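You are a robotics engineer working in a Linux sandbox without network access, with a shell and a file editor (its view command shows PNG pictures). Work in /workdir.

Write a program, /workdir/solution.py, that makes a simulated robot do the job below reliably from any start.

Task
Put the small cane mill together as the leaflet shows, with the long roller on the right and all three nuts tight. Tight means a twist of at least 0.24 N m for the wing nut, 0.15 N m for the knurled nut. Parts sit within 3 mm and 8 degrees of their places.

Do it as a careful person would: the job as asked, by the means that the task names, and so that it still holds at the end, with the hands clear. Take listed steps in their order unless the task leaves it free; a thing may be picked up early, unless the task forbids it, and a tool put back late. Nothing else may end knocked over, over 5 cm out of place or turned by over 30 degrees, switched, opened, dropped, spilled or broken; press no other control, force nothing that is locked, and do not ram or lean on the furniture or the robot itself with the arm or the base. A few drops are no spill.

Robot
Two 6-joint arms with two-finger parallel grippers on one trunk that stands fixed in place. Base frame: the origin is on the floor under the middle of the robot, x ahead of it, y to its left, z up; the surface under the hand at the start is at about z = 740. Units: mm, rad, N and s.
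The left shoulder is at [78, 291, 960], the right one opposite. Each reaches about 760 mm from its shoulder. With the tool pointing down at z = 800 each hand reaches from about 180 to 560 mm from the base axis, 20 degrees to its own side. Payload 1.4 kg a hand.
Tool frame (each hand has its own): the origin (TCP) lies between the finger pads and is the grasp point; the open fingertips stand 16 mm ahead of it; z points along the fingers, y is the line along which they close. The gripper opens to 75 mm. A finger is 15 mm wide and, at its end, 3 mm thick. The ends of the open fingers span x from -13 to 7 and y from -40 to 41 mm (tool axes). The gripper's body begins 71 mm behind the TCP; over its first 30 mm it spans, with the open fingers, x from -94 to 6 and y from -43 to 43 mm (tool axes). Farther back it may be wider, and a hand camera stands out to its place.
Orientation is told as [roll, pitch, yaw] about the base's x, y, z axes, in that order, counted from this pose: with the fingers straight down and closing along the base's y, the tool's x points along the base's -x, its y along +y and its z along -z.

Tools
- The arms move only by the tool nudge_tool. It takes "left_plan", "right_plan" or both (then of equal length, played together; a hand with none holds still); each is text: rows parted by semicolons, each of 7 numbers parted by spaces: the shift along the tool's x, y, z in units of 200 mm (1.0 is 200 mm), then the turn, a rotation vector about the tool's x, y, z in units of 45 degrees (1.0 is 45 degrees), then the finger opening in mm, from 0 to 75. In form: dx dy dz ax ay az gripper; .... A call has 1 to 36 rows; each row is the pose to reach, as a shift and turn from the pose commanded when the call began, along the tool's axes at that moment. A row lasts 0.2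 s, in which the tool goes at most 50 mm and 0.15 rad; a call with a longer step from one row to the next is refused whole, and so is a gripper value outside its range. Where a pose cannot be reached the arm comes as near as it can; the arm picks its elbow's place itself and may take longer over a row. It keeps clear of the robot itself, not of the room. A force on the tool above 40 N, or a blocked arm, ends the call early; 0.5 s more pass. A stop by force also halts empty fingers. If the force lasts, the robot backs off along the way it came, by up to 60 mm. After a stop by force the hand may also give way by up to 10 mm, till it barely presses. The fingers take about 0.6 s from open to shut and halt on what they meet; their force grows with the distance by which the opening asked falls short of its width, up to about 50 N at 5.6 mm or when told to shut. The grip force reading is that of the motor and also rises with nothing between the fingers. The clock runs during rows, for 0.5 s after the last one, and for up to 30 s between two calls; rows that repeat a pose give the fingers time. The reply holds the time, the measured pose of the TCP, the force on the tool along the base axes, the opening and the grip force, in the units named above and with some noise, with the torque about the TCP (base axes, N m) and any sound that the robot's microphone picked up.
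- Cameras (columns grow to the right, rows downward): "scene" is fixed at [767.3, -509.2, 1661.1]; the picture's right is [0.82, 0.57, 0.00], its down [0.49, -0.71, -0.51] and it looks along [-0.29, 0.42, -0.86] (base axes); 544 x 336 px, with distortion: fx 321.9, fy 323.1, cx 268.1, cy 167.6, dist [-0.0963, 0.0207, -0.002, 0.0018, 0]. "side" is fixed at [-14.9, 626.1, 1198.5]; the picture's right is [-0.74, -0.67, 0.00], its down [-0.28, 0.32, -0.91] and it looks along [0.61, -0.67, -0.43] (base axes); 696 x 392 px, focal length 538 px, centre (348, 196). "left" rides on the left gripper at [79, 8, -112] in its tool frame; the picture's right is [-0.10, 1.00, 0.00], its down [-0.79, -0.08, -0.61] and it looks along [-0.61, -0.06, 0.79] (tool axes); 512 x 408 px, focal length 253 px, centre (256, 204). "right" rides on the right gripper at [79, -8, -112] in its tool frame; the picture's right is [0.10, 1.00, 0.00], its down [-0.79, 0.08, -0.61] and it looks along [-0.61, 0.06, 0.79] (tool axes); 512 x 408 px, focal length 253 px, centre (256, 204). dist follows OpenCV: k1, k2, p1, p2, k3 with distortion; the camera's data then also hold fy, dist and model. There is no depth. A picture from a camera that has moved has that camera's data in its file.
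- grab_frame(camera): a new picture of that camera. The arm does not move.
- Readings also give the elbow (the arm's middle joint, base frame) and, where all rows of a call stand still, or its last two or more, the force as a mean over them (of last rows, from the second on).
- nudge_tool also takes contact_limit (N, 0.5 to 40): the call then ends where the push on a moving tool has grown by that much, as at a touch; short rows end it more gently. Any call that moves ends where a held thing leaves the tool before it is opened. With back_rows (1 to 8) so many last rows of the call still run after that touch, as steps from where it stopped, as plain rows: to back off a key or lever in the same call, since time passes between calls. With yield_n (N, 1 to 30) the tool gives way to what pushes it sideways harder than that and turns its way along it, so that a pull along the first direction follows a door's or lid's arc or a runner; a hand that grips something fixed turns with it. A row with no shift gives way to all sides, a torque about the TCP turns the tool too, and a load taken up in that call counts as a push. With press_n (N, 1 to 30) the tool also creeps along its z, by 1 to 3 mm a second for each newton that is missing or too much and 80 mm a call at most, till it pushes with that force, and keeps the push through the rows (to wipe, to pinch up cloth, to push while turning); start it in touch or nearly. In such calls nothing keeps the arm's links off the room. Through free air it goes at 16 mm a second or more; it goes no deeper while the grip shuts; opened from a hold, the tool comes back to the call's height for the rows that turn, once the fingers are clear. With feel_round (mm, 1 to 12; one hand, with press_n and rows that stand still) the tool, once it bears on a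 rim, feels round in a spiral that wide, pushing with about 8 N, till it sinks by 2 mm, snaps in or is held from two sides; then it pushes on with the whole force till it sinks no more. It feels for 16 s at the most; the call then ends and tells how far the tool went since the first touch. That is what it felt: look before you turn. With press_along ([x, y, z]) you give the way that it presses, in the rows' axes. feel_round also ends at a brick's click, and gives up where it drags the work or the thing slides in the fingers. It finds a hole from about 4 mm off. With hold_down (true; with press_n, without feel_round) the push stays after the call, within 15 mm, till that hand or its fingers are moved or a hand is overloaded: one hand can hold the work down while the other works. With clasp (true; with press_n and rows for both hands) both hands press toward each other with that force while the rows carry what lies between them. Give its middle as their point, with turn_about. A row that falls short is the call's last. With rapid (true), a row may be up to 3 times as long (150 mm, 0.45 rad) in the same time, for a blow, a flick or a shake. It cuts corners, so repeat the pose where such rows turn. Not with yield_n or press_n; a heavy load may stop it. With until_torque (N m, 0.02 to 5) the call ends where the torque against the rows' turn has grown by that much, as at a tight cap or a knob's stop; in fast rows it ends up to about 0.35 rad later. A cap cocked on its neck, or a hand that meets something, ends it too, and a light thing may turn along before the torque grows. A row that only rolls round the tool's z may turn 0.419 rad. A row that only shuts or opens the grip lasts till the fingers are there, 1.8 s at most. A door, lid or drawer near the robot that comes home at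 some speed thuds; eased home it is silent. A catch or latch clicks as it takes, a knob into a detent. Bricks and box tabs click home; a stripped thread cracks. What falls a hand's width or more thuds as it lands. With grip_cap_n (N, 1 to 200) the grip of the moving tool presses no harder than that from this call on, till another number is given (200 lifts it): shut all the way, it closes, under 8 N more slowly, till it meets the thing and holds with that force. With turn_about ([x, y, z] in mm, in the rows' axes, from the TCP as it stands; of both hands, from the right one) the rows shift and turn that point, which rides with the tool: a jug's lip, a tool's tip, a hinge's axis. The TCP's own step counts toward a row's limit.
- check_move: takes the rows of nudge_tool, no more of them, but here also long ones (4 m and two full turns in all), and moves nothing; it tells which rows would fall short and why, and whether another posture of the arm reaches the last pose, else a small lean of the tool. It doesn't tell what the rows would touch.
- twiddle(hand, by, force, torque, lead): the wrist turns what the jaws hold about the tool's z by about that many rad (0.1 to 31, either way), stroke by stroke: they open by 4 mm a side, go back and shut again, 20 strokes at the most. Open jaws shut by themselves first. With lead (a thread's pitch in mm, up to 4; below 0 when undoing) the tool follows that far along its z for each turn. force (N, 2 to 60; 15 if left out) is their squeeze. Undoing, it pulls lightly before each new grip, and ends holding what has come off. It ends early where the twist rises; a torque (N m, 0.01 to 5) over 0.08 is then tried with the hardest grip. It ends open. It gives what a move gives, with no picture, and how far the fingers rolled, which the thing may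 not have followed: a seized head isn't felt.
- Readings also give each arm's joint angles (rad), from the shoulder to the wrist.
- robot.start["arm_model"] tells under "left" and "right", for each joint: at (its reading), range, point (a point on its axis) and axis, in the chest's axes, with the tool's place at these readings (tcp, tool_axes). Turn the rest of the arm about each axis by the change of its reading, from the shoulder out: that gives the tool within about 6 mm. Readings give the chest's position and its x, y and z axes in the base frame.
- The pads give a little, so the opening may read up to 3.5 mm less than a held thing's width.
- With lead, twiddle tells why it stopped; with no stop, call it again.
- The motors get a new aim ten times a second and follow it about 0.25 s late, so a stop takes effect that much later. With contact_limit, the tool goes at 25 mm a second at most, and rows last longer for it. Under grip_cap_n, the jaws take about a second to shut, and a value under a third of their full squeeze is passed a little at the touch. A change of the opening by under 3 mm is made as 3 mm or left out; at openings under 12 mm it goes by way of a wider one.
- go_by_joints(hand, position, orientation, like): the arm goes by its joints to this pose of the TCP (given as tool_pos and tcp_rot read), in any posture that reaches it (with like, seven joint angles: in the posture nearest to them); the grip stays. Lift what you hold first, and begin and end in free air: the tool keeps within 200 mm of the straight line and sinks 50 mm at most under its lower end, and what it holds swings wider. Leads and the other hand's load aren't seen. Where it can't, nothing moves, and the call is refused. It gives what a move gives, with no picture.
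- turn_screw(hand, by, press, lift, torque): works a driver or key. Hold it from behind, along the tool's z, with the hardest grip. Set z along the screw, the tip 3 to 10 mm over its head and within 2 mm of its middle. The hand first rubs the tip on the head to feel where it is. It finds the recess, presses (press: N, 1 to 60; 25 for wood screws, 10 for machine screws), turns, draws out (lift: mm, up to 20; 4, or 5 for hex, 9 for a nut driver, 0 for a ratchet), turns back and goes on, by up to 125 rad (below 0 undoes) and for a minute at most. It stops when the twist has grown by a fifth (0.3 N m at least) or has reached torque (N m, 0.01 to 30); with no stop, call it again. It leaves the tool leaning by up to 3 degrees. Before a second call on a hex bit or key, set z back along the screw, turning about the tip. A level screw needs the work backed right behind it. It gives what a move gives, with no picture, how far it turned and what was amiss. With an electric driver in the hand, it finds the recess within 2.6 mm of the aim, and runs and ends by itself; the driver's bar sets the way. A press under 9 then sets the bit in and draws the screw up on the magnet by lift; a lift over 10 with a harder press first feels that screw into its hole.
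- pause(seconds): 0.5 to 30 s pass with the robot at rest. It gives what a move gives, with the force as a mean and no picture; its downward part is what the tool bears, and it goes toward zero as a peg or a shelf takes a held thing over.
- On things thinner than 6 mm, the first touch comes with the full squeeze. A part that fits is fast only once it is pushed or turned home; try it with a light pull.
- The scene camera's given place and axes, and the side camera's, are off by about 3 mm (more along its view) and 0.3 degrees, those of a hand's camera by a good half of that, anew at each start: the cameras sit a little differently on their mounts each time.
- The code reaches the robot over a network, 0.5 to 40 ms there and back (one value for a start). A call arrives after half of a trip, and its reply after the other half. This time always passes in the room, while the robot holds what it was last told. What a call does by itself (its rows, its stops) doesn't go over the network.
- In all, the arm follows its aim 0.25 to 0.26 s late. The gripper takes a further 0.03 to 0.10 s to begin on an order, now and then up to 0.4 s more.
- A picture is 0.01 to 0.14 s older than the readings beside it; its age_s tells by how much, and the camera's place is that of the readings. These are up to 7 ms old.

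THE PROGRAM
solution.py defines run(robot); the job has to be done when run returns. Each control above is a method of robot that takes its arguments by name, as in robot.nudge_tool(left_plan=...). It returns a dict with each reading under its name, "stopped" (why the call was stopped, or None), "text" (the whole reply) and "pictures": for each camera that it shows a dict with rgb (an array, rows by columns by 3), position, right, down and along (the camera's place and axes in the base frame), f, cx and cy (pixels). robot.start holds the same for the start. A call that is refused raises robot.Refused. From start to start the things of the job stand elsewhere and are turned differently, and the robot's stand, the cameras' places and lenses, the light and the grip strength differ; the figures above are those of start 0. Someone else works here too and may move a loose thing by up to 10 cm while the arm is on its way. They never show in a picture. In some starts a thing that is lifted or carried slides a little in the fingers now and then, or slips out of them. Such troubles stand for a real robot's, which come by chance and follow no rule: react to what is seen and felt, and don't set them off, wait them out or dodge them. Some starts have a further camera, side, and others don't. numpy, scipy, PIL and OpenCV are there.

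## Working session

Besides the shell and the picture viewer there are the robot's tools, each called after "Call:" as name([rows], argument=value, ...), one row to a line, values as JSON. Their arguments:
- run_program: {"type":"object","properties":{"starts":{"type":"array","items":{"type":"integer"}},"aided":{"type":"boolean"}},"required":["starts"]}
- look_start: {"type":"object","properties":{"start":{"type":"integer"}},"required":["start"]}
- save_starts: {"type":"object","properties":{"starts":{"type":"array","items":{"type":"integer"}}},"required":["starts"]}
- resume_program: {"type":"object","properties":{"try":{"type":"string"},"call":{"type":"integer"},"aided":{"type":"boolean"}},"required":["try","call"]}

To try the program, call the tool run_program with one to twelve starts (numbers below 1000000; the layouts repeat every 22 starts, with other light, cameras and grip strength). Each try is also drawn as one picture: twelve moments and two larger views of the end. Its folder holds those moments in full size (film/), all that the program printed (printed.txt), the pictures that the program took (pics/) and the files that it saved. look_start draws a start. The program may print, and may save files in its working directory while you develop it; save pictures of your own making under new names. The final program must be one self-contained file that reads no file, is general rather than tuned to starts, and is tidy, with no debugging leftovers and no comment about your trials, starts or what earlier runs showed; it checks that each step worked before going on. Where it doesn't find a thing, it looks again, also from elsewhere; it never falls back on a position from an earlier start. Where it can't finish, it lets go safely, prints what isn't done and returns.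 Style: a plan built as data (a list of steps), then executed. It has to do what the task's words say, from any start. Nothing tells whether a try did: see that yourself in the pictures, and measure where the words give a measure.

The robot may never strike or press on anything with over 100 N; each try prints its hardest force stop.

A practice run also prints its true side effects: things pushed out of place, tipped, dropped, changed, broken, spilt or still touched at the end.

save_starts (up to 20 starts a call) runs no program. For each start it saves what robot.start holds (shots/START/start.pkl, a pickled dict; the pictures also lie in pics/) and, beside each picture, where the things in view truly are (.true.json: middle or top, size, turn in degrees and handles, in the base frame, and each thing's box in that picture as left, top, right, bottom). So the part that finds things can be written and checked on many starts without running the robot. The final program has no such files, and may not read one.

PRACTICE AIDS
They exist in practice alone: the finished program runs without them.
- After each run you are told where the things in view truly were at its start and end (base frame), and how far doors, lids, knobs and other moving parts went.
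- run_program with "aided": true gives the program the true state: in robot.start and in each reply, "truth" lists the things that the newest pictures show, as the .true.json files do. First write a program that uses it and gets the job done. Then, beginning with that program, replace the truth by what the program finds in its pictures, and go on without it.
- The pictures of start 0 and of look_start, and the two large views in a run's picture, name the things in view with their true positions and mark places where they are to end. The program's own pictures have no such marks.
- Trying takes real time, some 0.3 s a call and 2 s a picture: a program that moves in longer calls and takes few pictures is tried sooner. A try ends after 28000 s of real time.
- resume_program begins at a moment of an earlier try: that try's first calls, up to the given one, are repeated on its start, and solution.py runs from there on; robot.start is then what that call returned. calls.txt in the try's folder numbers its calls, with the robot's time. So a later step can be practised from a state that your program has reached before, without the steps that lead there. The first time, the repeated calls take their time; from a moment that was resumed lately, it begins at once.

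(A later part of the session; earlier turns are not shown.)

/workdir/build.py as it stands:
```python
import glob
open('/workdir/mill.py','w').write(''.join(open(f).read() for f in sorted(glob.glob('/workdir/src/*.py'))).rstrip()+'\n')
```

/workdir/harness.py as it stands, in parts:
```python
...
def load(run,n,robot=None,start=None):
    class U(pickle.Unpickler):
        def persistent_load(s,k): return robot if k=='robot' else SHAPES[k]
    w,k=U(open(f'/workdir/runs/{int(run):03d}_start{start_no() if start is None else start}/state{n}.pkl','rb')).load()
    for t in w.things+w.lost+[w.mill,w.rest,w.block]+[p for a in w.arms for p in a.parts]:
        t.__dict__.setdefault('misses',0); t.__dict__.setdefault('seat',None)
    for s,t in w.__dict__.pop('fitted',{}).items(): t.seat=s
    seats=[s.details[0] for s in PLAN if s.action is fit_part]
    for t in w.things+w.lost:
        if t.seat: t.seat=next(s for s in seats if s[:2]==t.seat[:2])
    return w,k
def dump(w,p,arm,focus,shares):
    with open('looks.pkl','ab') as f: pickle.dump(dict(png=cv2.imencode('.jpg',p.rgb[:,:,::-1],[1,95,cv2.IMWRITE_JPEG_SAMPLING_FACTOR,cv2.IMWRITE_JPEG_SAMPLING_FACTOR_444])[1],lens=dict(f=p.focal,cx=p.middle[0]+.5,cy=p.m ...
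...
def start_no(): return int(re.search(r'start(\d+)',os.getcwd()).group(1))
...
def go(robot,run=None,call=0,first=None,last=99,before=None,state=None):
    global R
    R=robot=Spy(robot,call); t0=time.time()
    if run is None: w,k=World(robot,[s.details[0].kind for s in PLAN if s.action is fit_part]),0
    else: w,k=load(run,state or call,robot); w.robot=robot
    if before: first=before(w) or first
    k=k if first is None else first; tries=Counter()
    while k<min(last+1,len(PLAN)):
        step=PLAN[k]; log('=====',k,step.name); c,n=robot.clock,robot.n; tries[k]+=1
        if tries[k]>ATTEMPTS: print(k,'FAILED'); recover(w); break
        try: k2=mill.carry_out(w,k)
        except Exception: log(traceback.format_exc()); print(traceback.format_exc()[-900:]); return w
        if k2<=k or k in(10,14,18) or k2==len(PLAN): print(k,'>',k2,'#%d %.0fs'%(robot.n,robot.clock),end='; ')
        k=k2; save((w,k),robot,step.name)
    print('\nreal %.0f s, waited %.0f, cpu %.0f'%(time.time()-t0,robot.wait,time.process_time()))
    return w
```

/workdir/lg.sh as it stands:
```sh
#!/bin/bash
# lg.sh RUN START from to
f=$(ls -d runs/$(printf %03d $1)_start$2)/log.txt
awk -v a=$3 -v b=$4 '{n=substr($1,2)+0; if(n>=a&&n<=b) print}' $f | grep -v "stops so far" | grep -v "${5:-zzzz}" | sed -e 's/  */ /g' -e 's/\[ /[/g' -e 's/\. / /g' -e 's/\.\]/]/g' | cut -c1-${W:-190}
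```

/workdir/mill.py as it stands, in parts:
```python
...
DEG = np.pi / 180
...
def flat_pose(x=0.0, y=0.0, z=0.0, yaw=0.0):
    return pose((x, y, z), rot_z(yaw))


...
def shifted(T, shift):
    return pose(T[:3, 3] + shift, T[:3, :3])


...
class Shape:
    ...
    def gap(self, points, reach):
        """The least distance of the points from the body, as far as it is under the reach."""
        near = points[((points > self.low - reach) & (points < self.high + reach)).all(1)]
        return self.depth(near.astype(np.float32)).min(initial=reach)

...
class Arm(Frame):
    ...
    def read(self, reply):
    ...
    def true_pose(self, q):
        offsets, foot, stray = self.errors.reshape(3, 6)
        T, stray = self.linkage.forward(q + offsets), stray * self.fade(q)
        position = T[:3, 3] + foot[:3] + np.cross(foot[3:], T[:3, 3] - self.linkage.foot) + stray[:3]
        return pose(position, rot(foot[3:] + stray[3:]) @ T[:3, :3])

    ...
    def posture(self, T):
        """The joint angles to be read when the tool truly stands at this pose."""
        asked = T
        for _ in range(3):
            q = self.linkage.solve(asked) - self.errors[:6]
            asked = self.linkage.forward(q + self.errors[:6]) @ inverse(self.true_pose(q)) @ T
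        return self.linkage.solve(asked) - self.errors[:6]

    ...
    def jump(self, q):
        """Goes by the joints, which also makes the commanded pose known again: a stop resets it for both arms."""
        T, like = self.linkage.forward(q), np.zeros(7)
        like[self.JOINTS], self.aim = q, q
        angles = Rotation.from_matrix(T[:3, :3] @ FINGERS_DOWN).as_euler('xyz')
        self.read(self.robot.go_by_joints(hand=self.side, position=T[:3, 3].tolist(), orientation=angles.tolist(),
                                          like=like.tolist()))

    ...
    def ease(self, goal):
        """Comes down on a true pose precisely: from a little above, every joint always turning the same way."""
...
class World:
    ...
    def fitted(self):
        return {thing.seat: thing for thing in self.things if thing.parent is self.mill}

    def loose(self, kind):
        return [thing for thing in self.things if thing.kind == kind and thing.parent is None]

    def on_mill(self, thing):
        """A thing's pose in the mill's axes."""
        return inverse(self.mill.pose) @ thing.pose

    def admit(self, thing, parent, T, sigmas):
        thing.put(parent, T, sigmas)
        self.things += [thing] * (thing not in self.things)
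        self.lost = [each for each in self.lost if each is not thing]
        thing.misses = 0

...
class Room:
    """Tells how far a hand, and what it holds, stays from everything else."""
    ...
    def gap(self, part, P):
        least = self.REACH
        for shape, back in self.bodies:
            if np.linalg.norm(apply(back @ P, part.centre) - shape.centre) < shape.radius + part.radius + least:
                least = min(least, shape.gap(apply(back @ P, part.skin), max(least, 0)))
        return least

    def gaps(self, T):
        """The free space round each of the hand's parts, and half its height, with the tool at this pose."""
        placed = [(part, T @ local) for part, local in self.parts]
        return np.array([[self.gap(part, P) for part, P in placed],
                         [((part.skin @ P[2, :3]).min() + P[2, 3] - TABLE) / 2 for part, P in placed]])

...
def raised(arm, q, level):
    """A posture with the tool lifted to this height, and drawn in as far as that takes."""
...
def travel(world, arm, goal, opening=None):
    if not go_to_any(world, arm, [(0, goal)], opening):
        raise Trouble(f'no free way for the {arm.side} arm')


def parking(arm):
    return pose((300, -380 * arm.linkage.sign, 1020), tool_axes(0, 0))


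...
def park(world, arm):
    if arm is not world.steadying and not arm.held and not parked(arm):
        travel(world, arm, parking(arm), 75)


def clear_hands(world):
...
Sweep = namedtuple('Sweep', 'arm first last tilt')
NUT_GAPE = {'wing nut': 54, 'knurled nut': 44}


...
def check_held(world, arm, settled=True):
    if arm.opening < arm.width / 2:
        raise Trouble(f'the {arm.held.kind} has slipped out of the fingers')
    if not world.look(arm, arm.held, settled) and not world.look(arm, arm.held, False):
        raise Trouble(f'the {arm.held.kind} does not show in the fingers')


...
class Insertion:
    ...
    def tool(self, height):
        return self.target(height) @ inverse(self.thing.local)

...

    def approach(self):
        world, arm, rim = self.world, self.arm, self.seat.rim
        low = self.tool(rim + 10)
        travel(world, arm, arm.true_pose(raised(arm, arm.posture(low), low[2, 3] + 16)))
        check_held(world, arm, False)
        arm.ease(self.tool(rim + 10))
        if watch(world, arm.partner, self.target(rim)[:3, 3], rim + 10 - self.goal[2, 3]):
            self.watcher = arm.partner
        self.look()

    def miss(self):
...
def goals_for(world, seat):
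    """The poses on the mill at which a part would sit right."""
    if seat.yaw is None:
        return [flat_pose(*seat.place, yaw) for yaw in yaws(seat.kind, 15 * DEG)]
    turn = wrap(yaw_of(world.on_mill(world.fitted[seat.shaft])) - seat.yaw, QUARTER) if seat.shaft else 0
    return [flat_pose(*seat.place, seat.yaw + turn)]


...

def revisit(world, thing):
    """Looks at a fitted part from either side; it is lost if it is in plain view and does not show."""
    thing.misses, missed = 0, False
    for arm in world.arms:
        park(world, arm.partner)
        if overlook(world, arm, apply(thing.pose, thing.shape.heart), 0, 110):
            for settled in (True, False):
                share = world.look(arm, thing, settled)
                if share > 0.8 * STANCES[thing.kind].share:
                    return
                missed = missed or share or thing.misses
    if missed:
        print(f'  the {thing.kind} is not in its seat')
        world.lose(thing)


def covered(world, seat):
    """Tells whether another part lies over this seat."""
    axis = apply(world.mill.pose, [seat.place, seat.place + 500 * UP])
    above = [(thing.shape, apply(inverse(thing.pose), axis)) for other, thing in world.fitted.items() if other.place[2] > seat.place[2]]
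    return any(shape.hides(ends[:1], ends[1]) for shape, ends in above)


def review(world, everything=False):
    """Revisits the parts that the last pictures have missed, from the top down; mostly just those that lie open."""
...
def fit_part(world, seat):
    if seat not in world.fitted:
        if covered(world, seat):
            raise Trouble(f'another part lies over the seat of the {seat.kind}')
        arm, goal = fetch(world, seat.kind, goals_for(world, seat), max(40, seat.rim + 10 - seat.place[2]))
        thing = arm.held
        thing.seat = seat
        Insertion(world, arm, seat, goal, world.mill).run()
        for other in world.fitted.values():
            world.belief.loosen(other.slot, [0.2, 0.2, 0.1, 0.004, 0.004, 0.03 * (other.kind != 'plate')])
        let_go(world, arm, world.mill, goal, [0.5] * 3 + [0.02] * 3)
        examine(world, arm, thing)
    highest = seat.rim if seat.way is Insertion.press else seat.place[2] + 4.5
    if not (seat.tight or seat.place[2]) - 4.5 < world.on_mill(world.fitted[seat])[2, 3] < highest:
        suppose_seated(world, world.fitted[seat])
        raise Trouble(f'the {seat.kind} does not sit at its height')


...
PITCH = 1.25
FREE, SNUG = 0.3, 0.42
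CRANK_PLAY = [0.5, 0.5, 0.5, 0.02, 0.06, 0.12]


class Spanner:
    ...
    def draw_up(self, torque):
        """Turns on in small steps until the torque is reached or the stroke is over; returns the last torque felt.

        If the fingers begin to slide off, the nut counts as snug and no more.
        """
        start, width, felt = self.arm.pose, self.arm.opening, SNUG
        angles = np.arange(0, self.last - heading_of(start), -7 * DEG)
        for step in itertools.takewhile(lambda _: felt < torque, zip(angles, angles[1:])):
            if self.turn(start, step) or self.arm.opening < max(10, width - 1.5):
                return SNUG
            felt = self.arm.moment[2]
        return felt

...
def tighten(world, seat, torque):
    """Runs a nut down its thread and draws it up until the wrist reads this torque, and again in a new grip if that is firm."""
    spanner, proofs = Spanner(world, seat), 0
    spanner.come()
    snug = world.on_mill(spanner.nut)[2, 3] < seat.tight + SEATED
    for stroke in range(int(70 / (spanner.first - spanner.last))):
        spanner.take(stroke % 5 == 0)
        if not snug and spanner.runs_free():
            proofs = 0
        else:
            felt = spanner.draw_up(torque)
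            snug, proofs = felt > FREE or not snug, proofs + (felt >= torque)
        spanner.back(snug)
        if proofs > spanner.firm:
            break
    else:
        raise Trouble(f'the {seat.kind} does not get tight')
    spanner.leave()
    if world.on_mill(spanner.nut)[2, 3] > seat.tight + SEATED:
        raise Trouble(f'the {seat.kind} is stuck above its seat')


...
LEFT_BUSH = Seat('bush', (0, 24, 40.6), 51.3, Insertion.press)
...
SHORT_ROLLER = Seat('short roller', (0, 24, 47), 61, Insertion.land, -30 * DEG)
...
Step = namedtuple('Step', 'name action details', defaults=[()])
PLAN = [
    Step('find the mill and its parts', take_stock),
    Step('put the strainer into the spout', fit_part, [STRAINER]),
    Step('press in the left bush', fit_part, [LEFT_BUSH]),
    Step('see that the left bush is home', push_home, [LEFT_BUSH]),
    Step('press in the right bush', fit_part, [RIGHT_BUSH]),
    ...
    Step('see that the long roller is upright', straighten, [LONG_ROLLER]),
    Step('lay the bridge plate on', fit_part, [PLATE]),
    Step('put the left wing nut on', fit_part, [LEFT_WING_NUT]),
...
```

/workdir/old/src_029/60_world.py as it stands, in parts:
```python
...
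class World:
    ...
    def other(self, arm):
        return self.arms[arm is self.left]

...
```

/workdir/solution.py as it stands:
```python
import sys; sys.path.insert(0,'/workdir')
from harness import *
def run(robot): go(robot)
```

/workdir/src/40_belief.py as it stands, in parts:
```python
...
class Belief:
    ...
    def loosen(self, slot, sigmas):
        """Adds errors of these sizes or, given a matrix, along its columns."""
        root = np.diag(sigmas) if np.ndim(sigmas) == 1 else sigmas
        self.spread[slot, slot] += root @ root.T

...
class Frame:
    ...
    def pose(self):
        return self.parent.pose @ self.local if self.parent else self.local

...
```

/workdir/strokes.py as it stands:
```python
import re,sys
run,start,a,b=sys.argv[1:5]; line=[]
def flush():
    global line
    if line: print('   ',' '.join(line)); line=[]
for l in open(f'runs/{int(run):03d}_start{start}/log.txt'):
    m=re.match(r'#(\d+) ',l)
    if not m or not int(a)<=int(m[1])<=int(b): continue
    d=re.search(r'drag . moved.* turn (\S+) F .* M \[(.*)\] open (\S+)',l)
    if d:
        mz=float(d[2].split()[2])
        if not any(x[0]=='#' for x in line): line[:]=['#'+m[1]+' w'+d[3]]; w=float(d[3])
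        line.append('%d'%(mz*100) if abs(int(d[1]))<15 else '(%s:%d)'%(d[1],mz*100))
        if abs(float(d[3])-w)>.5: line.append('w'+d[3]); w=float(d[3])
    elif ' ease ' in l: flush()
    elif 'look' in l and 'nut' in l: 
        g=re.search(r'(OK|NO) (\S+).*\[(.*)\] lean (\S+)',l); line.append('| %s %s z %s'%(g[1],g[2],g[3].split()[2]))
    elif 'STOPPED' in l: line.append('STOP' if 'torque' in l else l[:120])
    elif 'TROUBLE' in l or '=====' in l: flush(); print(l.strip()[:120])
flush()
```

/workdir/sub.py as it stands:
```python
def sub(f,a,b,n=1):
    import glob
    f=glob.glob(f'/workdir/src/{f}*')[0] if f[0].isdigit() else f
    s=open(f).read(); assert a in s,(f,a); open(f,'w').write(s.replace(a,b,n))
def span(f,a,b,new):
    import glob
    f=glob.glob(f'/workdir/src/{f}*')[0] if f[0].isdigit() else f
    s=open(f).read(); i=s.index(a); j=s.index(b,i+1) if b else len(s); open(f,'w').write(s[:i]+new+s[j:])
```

```bash
cd /workdir && ./lg.sh 66 49 196 226
```

```text
#196 301s look r short roller OK 0.57/204 mill 0.45 [0.5 23.7 47.4] lean 0.3 yaw 60 
#196 301s ===== 7 see that the short roller is upright
#196 301s ===== 8 stand the long roller on the right
#198 307s travel r [300 -380 1020] miss [2 1 -4] cpu 0.5 sim 6
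#200 311s travel l [626 119 931] miss [-4 0 1] cpu 0.6 sim 4
#201 311s look l long roller uns OK 0.56/186 mill 0.56 [107.7 154.4 7.6] lean 0.4 yaw 14 
#201 311s TAKE long roller left cost 1.6 at [630 108 748] head 14 tilt 45 goal [524 -71 787] lean 0>0 tilt 45 width 8.2
#203 317s travel l [620 106 903] miss [-5 3 -8] cpu 0.7 sim 6
#204 317s look l long roller OK 0.62/260 mill 0.00 [107.7 154.5 7.5] lean 0.1 yaw 13 
#205 320s glide l moved [4.2 -2.4 -24.1] F [0.7 0.6 -0.6] open 30.4
#206 323s ease l miss [-0.3 -0.2 2.7] [0.1 -0 0.1] trail [-5 1 -2 -8 -3 -1] w 0.0 q3 1.13
#207 323s look l long roller OK 0.65/235 mill 0.00 [107.8 154.4 7.5] lean 0.2 yaw 13 
#208 326s ease l miss [0.1 -0.9 3 ] [-0.2 -0.4 -0.1] trail [-5 4 -4 -6 -3 -1] w 0.0 q3 1.16
#209 326s look l long roller OK 0.65/234 mill 0.00 [107.8 154.4 7.5] lean 0.2 yaw 13 
#210 329s ease l miss [0.4 -0.4 1.5] [0.1 -0.1 0 ] trail [-6 4 -2 -7 -4 -1] w 0.0 q3 1.15
#211 329s look l long roller OK 0.68/255 mill 0.00 [107.8 154.4 7.5] lean 0.2 yaw 13 
#212 330s set_grip l 0.0 moved [-0 0.4 0.3] F [4 -3.1 0.9] open 8.0
#213 330s look l long roller OK 0.61/201 mill 0.00 [107.9 154.4 7.5] lean 0.2 yaw 13 
#214 334s glide l moved [-0.5 0.6 25.4] F [6.2 -2.7 -5.1] open 8.0
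#215 336s glide l moved [0.7 -0.3 10.4] F [2.4 -0.3 -6.1] open 8.0
#215 336s lift l 35.0 moved [0.1 0.3 35.9] F [2.4 -0.3 -6.1] open 8.0
#216 336s look l long roller uns OK 0.68/239 mill 0.00 [107.7 154.2 43.8] lean 0.4 yaw 13 
#218 343s travel l [517 -64 933] miss [0 -1 -3] cpu 0.8 sim 7
#219 343s look l long roller uns OK 0.46/222 mill 0.62 [-0.4 -22.9 82.6] lean 2.4 yaw -44 
#220 347s ease l miss [5.6 -3.4 5.9] [-1.1 -1 0.1] trail [-5 -0 3 -7 -3 -2] w 5.1 q3 1.30
#223 352s look l long roller OK 0.55/223 mill 0.64 [7 -29.7 76.8] lean 1.4 yaw -45 
#224 352s look r long roller OK 0.50/210 mill 0.37 [5.4 -28 77.1] lean 0.2 yaw -44 
#225 356s ease l miss [1.9 -2.9 1 ] [-0.3 -0.3 -0.2] trail [-5 -4 8 -7 -2 -2] w 5.0 q3 1.37
#225 356s miss 3.96
#226 359s ease l miss [0.1 1.5 -0.1] [0.1 -0.3 0.1] trail [-5 -2 4 -5 -4 -1] w 4.9 q3 1.39
#226 359s miss 1.81
```

```bash
cd /workdir && cat > e1.py <<'EOF'
from sub import *
sub('75',"NUT_GAPE = {'wing nut': 54, 'knurled nut': 44}\n","NUT_GAPE = {'wing nut': 54, 'knurled nut': 44}\n")
sub('90',"FREE, SNUG = 0.3, 0.42\n","FREE, SNUG = 0.3, 0.42\n# How much farther the fingers may shut while they settle on a nut; the knurled one has flats.\nSETTLING = {'wing nut': 1.5, 'knurled nut': 3}\n")
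sub('90',"self.arm.opening < max(10, width - 1.5):","self.arm.opening < max(10, width - SETTLING[self.nut.kind]):")
sub('90',"snug, proofs = felt > FREE or not snug, proofs + (felt >= torque)","snug, proofs = felt > FREE or not snug, (proofs + (felt >= torque)) * (felt > FREE)")
sub('70',"        travel(world, arm, parking(arm), 75)\n","        travel(world, arm, parking(arm), 75)\n        arm.jump(arm.aim)\n")
sub('85','''    def approach(self):
        world, arm, rim = self.world, self.arm, self.seat.rim
        low = self.tool(rim + 10)
        travel(world, arm, arm.true_pose(raised(arm, arm.posture(low), low[2, 3] + 16)))
        check_held(world, arm, False)
        arm.ease(self.tool(rim + 10))
''','''    def approach(self):
        """Arrives a little to one side where a neighbour stands close."""
        world, arm, rim, room = self.world, self.arm, self.seat.rim, Room(self.world, self.arm)
        aside = max(np.outer([0, -10, 10], self.base.pose[:3, 1]),
                    key=lambda step: min(room.gaps(shifted(self.tool(rim + 10), step))[0, -1], 7))
        low = shifted(self.tool(rim + 10), aside)
        travel(world, arm, arm.true_pose(raised(arm, arm.posture(low), low[2, 3] + 16)))
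        check_held(world, arm, False)
        arm.ease(shifted(self.tool(rim + 10), aside))
''')
sub('85','''def revisit(world, thing):''','''def wobble(world, thing):
    """How far a touch may make a fitted part lean; a roller stands loose until the plate holds it."""
    return 0.05 if 'roller' in thing.kind and not covered(world, thing.seat) else 0.004


def revisit(world, thing):''')
sub('85','''                missed = missed or share or thing.misses
''','''                missed = missed or share or thing.misses
                world.belief.loosen(thing.slot, np.array([0, 0, 0, 2, 2, 0]) * wobble(world, thing))
''')
sub('85',"[0.2, 0.2, 0.1, 0.004, 0.004, 0.03 * (other.kind != 'plate')]","[0.2, 0.2, 0.1, *[wobble(world, other)] * 2, 0.03 * (other.kind != 'plate')]")
sub('95',"""    Step('lay the bridge plate on',""","""    Step('see that the short roller is still upright', straighten, [SHORT_ROLLER]),
    Step('lay the bridge plate on',""")
sub('harness.py',"k in(10,14,18)","k in(11,15,19)")
sub('harness.py',"    return w,k\ndef dump","    return w,k+(int(run)<=66 and k>=10)\ndef dump")
EOF
python3 e1.py && python3 build.py && cat src/40_belief.py && cat plate1.py | head -30
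```

```text
# ------------------------------------------------------------------------------------ belief

class Belief:
    """A Kalman filter over the errors of all frames."""

    SIZE = 200

    def __init__(self):
        self.spread = np.zeros((self.SIZE, self.SIZE))
        self.frames, self.used = [], 0

    def enrol(self, frame, sigmas):
        slot = slice(self.used, self.used + len(sigmas))
        self.used = slot.stop
        self.frames.append(frame)
        self.forget(slot, sigmas)
        return slot

    def forget(self, slot, sigmas):
        self.spread[slot], self.spread[:, slot] = 0, 0
        self.loosen(slot, sigmas)

    def loosen(self, slot, sigmas):
        """Adds errors of these sizes or, given a matrix, along its columns."""
        root = np.diag(sigmas) if np.ndim(sigmas) == 1 else sigmas
        self.spread[slot, slot] += root @ root.T

    def transform(self, slot, rows):
        """The errors in this slot become these combinations of all errors."""
        self.spread[slot] = rows @ self.spread
        self.spread[:, slot] = self.spread @ rows.T

    def relation(self, frame, other):
        """How the errors move one frame against another (or the room), in the first one's axes."""
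        return adjoint(inverse(frame.pose)) @ (frame.jacobian() - (other.jacobian() if other else 0))

    def observe(self, frame, other, relative, before, after):
        """Takes in a frame's pose against another, whose covariance a measurement shrank from before to after."""
        gain = np.linalg.solve(before, self.relation(frame, other) @ self.spread).T
        self.spread -= gain @ (before - after) @ gain.T
        self.spread = (self.spread + self.spread.T) / 2
        start = inverse(other.pose) @ frame.pose
        miss = difference(start, relative)
        goal = self.relation(frame, other) @ gain @ miss
        for _ in range(3):
            change = gain @ miss
            for each in self.frames:
                each.correct(change[each.slot])
            miss = goal - difference(start, inverse(other.pose) @ frame.pose)


def difference(A, B):
    """The shift and turn from pose A to pose B, in A's axes."""
    D = inverse(A) @ B
    return np.r_[D[:3, 3], rotvec(D)]


class Frame:
    """An uncertain pose that rides on a parent frame, or stands in the room."""

    def __init__(self, belief, parent, local, sigmas):
        self.belief, self.parent, self.local = belief, parent, local
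        self.slot = belief.enrol(self, sigmas)

    @property
    def pose(self):
        return self.parent.pose @ self.local if self.parent else self.local

    @property
    def position(self):
        return self.pose[:3, 3]

    def jacobian(self):
        J = self.parent.jacobian() if self.parent else np.zeros((6, Belief.SIZE))
        J[:, self.slot] += adjoint(self.pose)
        return J

    def correct(self, change):
        self.local = self.local @ pose(change[:3], rot(change[3:]))

    def put(self, parent, local, sigmas):
        self.parent, self.local = parent, local
        self.belief.forget(self.slot, sigmas)

    def hand_to(self, parent, sigmas):
        """From now on it rides on another parent; the change jolts it by so much."""
        self.belief.transform(self.slot, self.belief.relation(self, parent))
        self.parent, self.local = parent, inverse(parent.pose) @ self.pose if parent else self.pose
        self.belief.loosen(self.slot, sigmas)


class Thing(Frame):
    """A body with a shape, the seat that it is meant for, and how many pictures in a row have missed it."""

    def __init__(self, belief, kind, parent=None, local=np.eye(4), sigmas=(0,) * 6):
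        super().__init__(belief, parent, local, sigmas)
        self.kind, self.shape, self.seat, self.misses = kind, SHAPES[kind], None, 0


from harness import *
import harness
class R0: n=0; clock=0
harness.R=R0
harness.log=lambda *a:0
def show(run,n,start):
    w,k=load(run,n,None,start)
    print('run',run,n,start,'mill',w.mill.position.round(1),'yaw %.1f lean %.1f'%(yaw_of(w.mill.pose)/DEG,lean_of(w.mill.pose)/DEG))
    for s,t in w.fitted.items(): print('   ',t.kind,rel(w,t))
    t=w.loose('plate')[0]; seat=PLATE
    end=Place(w,t,[w.mill.pose@g for g in goals_for(w,seat)],GRIPS['plate'],2,max(40,seat.rim+10-seat.place[2]))
    for h in end.options:
        for c,T in end.options[h]:
            r=end.rooms[h.arm,h.grip.width]
            q=h.arm.posture(T)
            print('  ',h.arm.side,h.tilt,'head %.0f'%(heading_of(T)/DEG),'cost %.1f'%c,'crowd %.1f'%r.crowding(T),r.gaps(T)[0].round(0),q.round(2))
    return w
if __name__=='__main__':
    show(63,557,41); show(63,721,41)
```

```bash
cd /workdir && cat > gate1.py <<'EOF'
from harness import *
import harness
class R0: n=0; clock=0
harness.R=R0
harness.log=lambda *a:0
for line in open('runs/066_start46/states.txt'):
    n=int(line.split()[0]); w,k=load(66,n,None,46)
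    for kk in (k,k+1):
        if kk<len(PLAN) and PLAN[kk].action is fit_part and PLAN[kk].details[0] not in w.fitted:
            seat=PLAN[kk].details[0]; t=w.loose(seat.kind)[0]; room=Room(w,w.left,ignore=t,alone=True)
            g=goals_for(w,seat)[0]
            print(n,seat.kind,[round(room.gap(t.shape,w.mill.pose@shifted(g,np.array([0,y,seat.rim+10-g[2,3]]))),1) for y in (0,-10,10)],[wobble(w,x) for x in w.fitted.values() if 'roller' in x.kind])
            break
EOF
python3 gate1.py; cat runs/066_start49/states.txt; tail -3 runs/066_start44/states.txt; grep -n "=====" runs/066_start44/log.txt | tail -8
```

```text
22 strainer [np.float32(10.0), np.float32(10.0), np.float32(10.0)] []
74 bush [np.float32(10.0), np.float32(10.0), np.float32(10.0)] []
124 bush [np.float32(10.0), np.float32(10.0), np.float32(10.0)] []
124 bush [np.float32(10.0), np.float32(10.0), np.float32(10.0)] []
165 short roller [np.float32(10.6), np.float32(10.6), np.float32(10.7)] []
165 short roller [np.float32(10.6), np.float32(10.6), np.float32(10.7)] []
211 long roller [np.float32(4.8), np.float32(10.5), np.float32(-5.2)] [0.05]
211 long roller [np.float32(4.8), np.float32(10.5), np.float32(-5.2)] [0.05]
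259 plate [np.float32(9.8), np.float32(9.8), np.float32(9.8)] [0.05, 0.05]
259 plate [np.float32(9.8), np.float32(9.8), np.float32(9.8)] [0.05, 0.05]
304 wing nut [np.float32(10.0), np.float32(10.0), np.float32(10.0)] [0.004, 0.004]
344 wing nut [np.float32(10.0), np.float32(10.0), np.float32(10.0)] [0.004, 0.004]
472 wing nut [np.float32(10.0), np.float32(10.0), np.float32(10.0)] [0.004, 0.004]
521 gear [np.float32(10.4), np.float32(4.4), np.float32(10.4)] [0.004, 0.004]
644 gear [np.float32(10.3), np.float32(4.4), np.float32(10.3)] [0.004, 0.004]
685 gear [np.float32(10.0), np.float32(10.0), np.float32(10.0)] [0.004, 0.004]
752 crank [np.float32(9.8), np.float32(9.8), np.float32(9.8)] [0.004, 0.004]
816 knurled nut [np.float32(10.4), np.float32(10.4), np.float32(10.4)] [0.004, 0.004]
22 find the mill and its parts
70 put the strainer into the spout
111 press in the left bush
111 see that the left bush is home
155 press in the right bush
155 see that the right bush is home
196 stand the short roller on the left
196 see that the short roller is upright
282 stand the long roller on the right
362 press in the left bush
429 press in the left bush
496 press in the left bush
563 press in the left bush
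630 press in the left bush
1968 hold the crank and tighten the knurled nut
2100 hold the crank and tighten the knurled nut
2134 hold the crank and tighten the knurled nut
713:#812 1557s ===== 18 put the knurled nut on
754:#853 1617s ===== 19 hold the crank and tighten the knurled nut
1000:#1207 2243s ===== 19 hold the crank and tighten the knurled nut
1217:#1526 2692s ===== 19 hold the crank and tighten the knurled nut
1468:#1879 3190s ===== 19 hold the crank and tighten the knurled nut
1539:#1968 3343s ===== 19 hold the crank and tighten the knurled nut
1647:#2100 3585s ===== 19 hold the crank and tighten the knurled nut
1678:#2134 3652s ===== 19 hold the crank and tighten the knurled nut
```

```bash
cd /workdir && cat > probe9.py <<'EOF'
import sys; sys.path.insert(0,'/workdir')
from harness import *
def sync(w):
    for a in w.arms: a.read(w.robot.start); a.grip=a.opening
    for a in w.arms: a.jump(a.q)
def run(robot):
    s=start_no()
    if s==49:
        def before(w):
            sync(w)
            for kind,seat,yaw in (('bush',LEFT_BUSH,0),('short roller',SHORT_ROLLER,60*DEG)):
                t=next(t for t in w.lost+w.things if t.kind==kind and t.parent is None); t.seat=seat
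                w.admit(t,w.mill,flat_pose(*seat.place,yaw),[0.6,0.6,0.5,0.05 if 'roller' in kind else .004,0.05 if 'roller' in kind else .004,0.04])
                t.misses=3*('roller' in kind)
            review(w)
            return 9
        go(robot,66,282,last=11,before=before)
    if s==44: go(robot,66,853)
EOF
python3 - <<'EOF'
from harness import *
w,k=load(66,282,None,49)
print(k,[(t.kind,t.parent is w.mill,w.on_mill(t)[:3,3].round(0).tolist()) for t in w.things],[t.kind for t in w.lost])
EOF
cp probe9.py solution.py
```

```text
2 [('mill', False, [0.0, 0.0, 0.0]), ('plate', False, [-111.0, 201.0, 12.0]), ('rest', False, [-111.0, 201.0, -1.0]), ('crank', False, [85.0, -145.0, -0.0]), ('gear', False, [110.0, -65.0, -0.0]), ('gear', False, [17.0, -333.0, 0.0]), ('long roller', True, [-1.0, -24.0, 47.0]), ('block', False, [100.0, 189.0, -1.0]), ('bush', True, [-0.0, -24.0, 40.0]), ('knurled nut', False, [-149.0, -263.0, -0.0]), ('strainer', True, [-60.0, 0.0, 40.0]), ('wing nut', False, [-149.0, -182.0, -0.0]), ('wing nut', False, [-75.0, -176.0, -0.0])] ['short roller', 'bush']
```

Call:
resume_program(try="066_start49", call=282)

```text
start 49: the program ran to its end; ended at 574 s after 76 calls; force stops 0; side effects: none; picture: runs/067_start49/film.png
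truly, at the start (base frame, mm): brass bush middle [507.0, 160.0, 750.0], turned -77.0 degrees; short roller middle [625.0, 173.0, 799.0], turned -77.0 degrees; mill gear middle [643.0, -114.0, 749.0], turned -77.0 degrees; brass bush middle [553.0, 117.0, 750.0], turned -103.0 degrees; long roller middle [642.0, 103.0, 811.0], turned -77.0 degrees; mill gear middle [552.0, -382.0, 749.0], turned -97.0 degrees; bridge plate middle [425.0, 150.0, 757.0], turned -107.0 degrees; mill crank middle [632.0, -243.0, 770.0], turned -75.0 degrees; drain strainer middle [527.0, 284.0, 755.0], turned -72.0 degrees; wing nut middle [386.0, -231.0, 750.0], turned -25.0 degrees; wing nut middle [460.0, -226.0, 750.0], turned -16.0 degrees; knurled nut middle [386.0, -313.0, 747.0], turned -102.0 degrees; bridge rest middle [425.0, 150.0, 746.0], turned -107.0 degrees; drilled block middle [634.0, 138.0, 751.0], turned -77.0 degrees
truly, at the end (base frame, mm): brass bush middle [535.0, -26.0, 791.0], turned -36.0 degrees; short roller middle [534.0, -26.0, 838.0], turned -114.0 degrees; mill gear middle [643.0, -114.0, 749.0], turned -77.0 degrees; brass bush middle [534.0, -74.0, 791.0], turned -124.0 degrees; long roller middle [534.0, -73.0, 851.0], turned -136.0 degrees; mill gear middle [552.0, -382.0, 749.0], turned -97.0 degrees; bridge plate middle [534.0, -50.0, 863.0], turned -90.0 degrees; mill crank middle [632.0, -243.0, 770.0], turned -75.0 degrees; drain strainer middle [475.0, -50.0, 795.0], turned -116.0 degrees; wing nut middle [386.0, -231.0, 750.0], turned -25.0 degrees; wing nut middle [460.0, -226.0, 750.0], turned -16.0 degrees; knurled nut middle [386.0, -313.0, 747.0], turned -102.0 degrees; drilled block middle [634.0, 138.0, 751.0], turned -77.0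 degrees; bridge rest middle [424.0, 150.0, 746.0], turned -107.0 degrees; cane mill leaflet middle [831.0, -108.0, 873.0], turned -89.0 degrees
11 > 12 #358 574s; 
real 126 s, waited 111, cpu 15
```

```bash
cd /workdir && ./lg.sh 67 49 282 325 "ease\|glide" | head -50
```

```text
#284 450s REVISIT short roller 3
#287 456s look l short roller OK 0.51/220 mill 0.66 [-0.2 23.5 47.1] lean 4.8 yaw 60 
#287 456s REVISITED short roller kept
#289 462s travel l [300 380 1020] miss [1 -0 -1] cpu 0.4 sim 6
#290 463s ===== 9 see that the long roller is upright
#290 463s ===== 10 see that the short roller is still upright
#292 469s travel l [509 -20 919] miss [-0 3 1] cpu 0.5 sim 6
#293 469s look l short roller OK 0.49/260 mill 0.66 [0.2 23.4 47.6] lean 6.1 yaw 63 
#296 474s look l short roller OK 0.55/248 mill 0.65 [0.3 23.5 47.8] lean 6.4 yaw 64 
#298 477s look l short roller OK 0.54/260 mill 0.65 [0.3 23.5 47.9] lean 6.6 yaw 66 
#300 480s look l short roller OK 0.56/258 mill 0.63 [0.3 23.5 48 ] lean 6.8 yaw 68 
#301 482s set_grip l 0.0 moved [0.8 1.8 0.1] F [-3.7 3.2 -0.2] open 8.0
#302 484s drag l moved [16.1 -3.3 0.1] turn -0 F [-8.7 4.6 9 ] M [0.13 -0.26 0.1 ] open 8.0
#303 485s drag l moved [-2.4 0.5 0.4] turn -0 F [7.4 -7 8.7] M [0.12 -0.27 0.02] open 8.0
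#304 487s drag l moved [-0.6 0.3 0.4] turn 0 F [8.9 -8.4 9.2] M [0.16 -0.27 0 ] open 8.0
#306 492s lift l 33.8 moved [0.9 0.2 33.9] F [-5.2 3.9 -2.8] open 25.8
#309 498s look l short roller OK 0.66/257 mill 0.64 [-0.1 23.7 47.4] lean 1.6 yaw 67 
#310 498s look r short roller OK 0.54/162 mill 0.47 [-0.4 23.9 47.4] lean 0.6 yaw 66 
#310 498s ===== 11 lay the bridge plate on
#312 505s travel l [300 380 1020] miss [2 1 -1] cpu 0.6 sim 7
#315 511s travel r [408 142 819] miss [-3 -5 -5] cpu 1.2 sim 6
#316 511s look r plate uns OK 0.69/249 mill 0.00 [-111.3 200.5 11.7] lean 0.5 yaw 73 
#316 511s TAKE plate right cost 4.7 at [411 153 752] head 73 tilt 50 goal [524 -47 859] lean 0>0 tilt 50 width 32
#318 514s travel r [408 142 790] miss [-3 -4 -5] cpu 1.3 sim 3
#319 514s look r plate OK 0.66/260 mill 0.00 [-111.3 200.6 11.6] lean 0.4 yaw 73 
#322 519s look r plate OK 0.73/257 mill 0.00 [-111.4 200.3 11.7] lean 0.4 yaw 73 
#324 522s look r plate OK 0.72/258 mill 0.00 [-111.5 200.2 11.8] lean 0.4 yaw 73 
#325 524s set_grip r 0.0 moved [0 0.3 0.1] F [1.5 1.7 -0.5] open 31.5
```

Call:
resume_program(try="066_start44", call=853)

```text
start 44: the program ran to its end; ended at 2076 s after 203 calls; force stops 0; side effects: none; picture: runs/068_start44/film.png
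truly, at the start (base frame, mm): brass bush middle [416.0, 31.0, 750.0], turned -126.0 degrees; short roller middle [654.0, 249.0, 799.0], turned -104.0 degrees; mill gear middle [620.0, -220.0, 749.0], turned -90.0 degrees; brass bush middle [558.0, 138.0, 750.0], turned -115.0 degrees; long roller middle [637.0, 179.0, 811.0], turned -104.0 degrees; mill gear middle [619.0, -304.0, 749.0], turned -97.0 degrees; bridge plate middle [439.0, 191.0, 757.0], turned -51.0 degrees; mill crank middle [553.0, -306.0, 770.0], turned -95.0 degrees; drain strainer middle [549.0, 247.0, 755.0], turned -99.0 degrees; wing nut middle [401.0, -101.0, 750.0], turned -23.0 degrees; wing nut middle [412.0, -284.0, 750.0], turned 30.0 degrees; knurled nut middle [344.0, -231.0, 747.0], turned -108.0 degrees; bridge rest middle [439.0, 191.0, 746.0], turned -51.0 degrees
truly, at the end (base frame, mm): brass bush middle [534.0, -27.0, 791.0], turned -124.0 degrees; short roller middle [535.0, -27.0, 838.0], turned -101.0 degrees; mill gear middle [535.0, -27.0, 879.0], turned -3.0 degrees; brass bush middle [534.0, -74.0, 791.0], turned -144.0 degrees; long roller middle [534.0, -74.0, 851.0], turned -163.0 degrees; mill gear middle [534.0, -74.0, 879.0], turned -75.0 degrees; bridge plate middle [534.0, -51.0, 863.0], turned 90.0 degrees; mill crank middle [584.0, -60.0, 919.0], turned 17.0 degrees; drain strainer middle [475.0, -50.0, 795.0], turned -131.0 degrees; wing nut middle [535.0, 35.0, 879.0], turned -8.0 degrees; wing nut middle [535.0, -135.0, 879.0], turned 20.0 degrees; knurled nut middle [534.0, -74.0, 910.0], turned -134.0 degrees; bridge rest middle [439.0, 191.0, 746.0], turned -51.0 degrees
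23 > 24 #1056 2076s; 
real 986 s, waited 973, cpu 15
```

```bash
cd /workdir && grep "TAKE\|TROUBLE\|found\|=====\|STOPPED\|REVISIT" runs/068_start44/log.txt | cut -c1-160; python3 strokes.py 68 44 853 1056 | tail -22 | cut -c1-220; ls runs | tail -4
```

```text
#853 0s ===== 20 hold the crank and tighten the knurled nut
#926 1814s STOPPED stopped in row 13 (right hand): the torque grew by the amount asked; the commanded pose is now the measured one
#1008 2004s STOPPED stopped in row 10 (right hand): the torque grew by the amount asked; the commanded pose is now the measured one
#1028 2037s ===== 21 turn the crank as the leaflet shows it
#1053 2070s ===== 22 see that every part is still in its seat
#1053 2070s ===== 23 take the hands away
    #928 w23.2 (-77:8) 56 49 13 17 11 13 | OK 0.59/138 z 165.2
    | OK 0.52/137 z 165.8
    | OK 0.51/136 z 165.8
    #945 w24.5 12 14 18 18 15 16 19 19 21 18 18 17 18 16 17 16 21
    #966 w24.2 (-120:16)
    #972 w23.2 (-120:15)
    #977 w24.5 (-119:16)
    #982 w23.2 (-119:16)
    | OK 0.45/131 z 164.3
    #990 w24.5 (-119:18)
    #998 w22.9 (-119:25)
    #1003 w24.5 (-118:28)
    #1010 w23.2 (-57:7) 88 | OK 0.50/128 z 162.7
    #1017 w23.6 7 65 | OK 0.64/128 z 163.3 | OK 0.52/130 z 163.3
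#1028 2037s ===== 21 turn the crank as the leaflet shows it
    | OK 0.50/132 z 162.6
    | OK 0.47/126 z 162.9
    | OK 0.54/122 z 162.9
    #1041 w23.2 (-29:26)
    #1048 w24.5 19 | OK 0.52/122 z 162.8
#1053 2070s ===== 22 see that every part is still in its seat
#1053 2070s ===== 23 take the hands away
066_start48
066_start49
067_start49
068_start44
```

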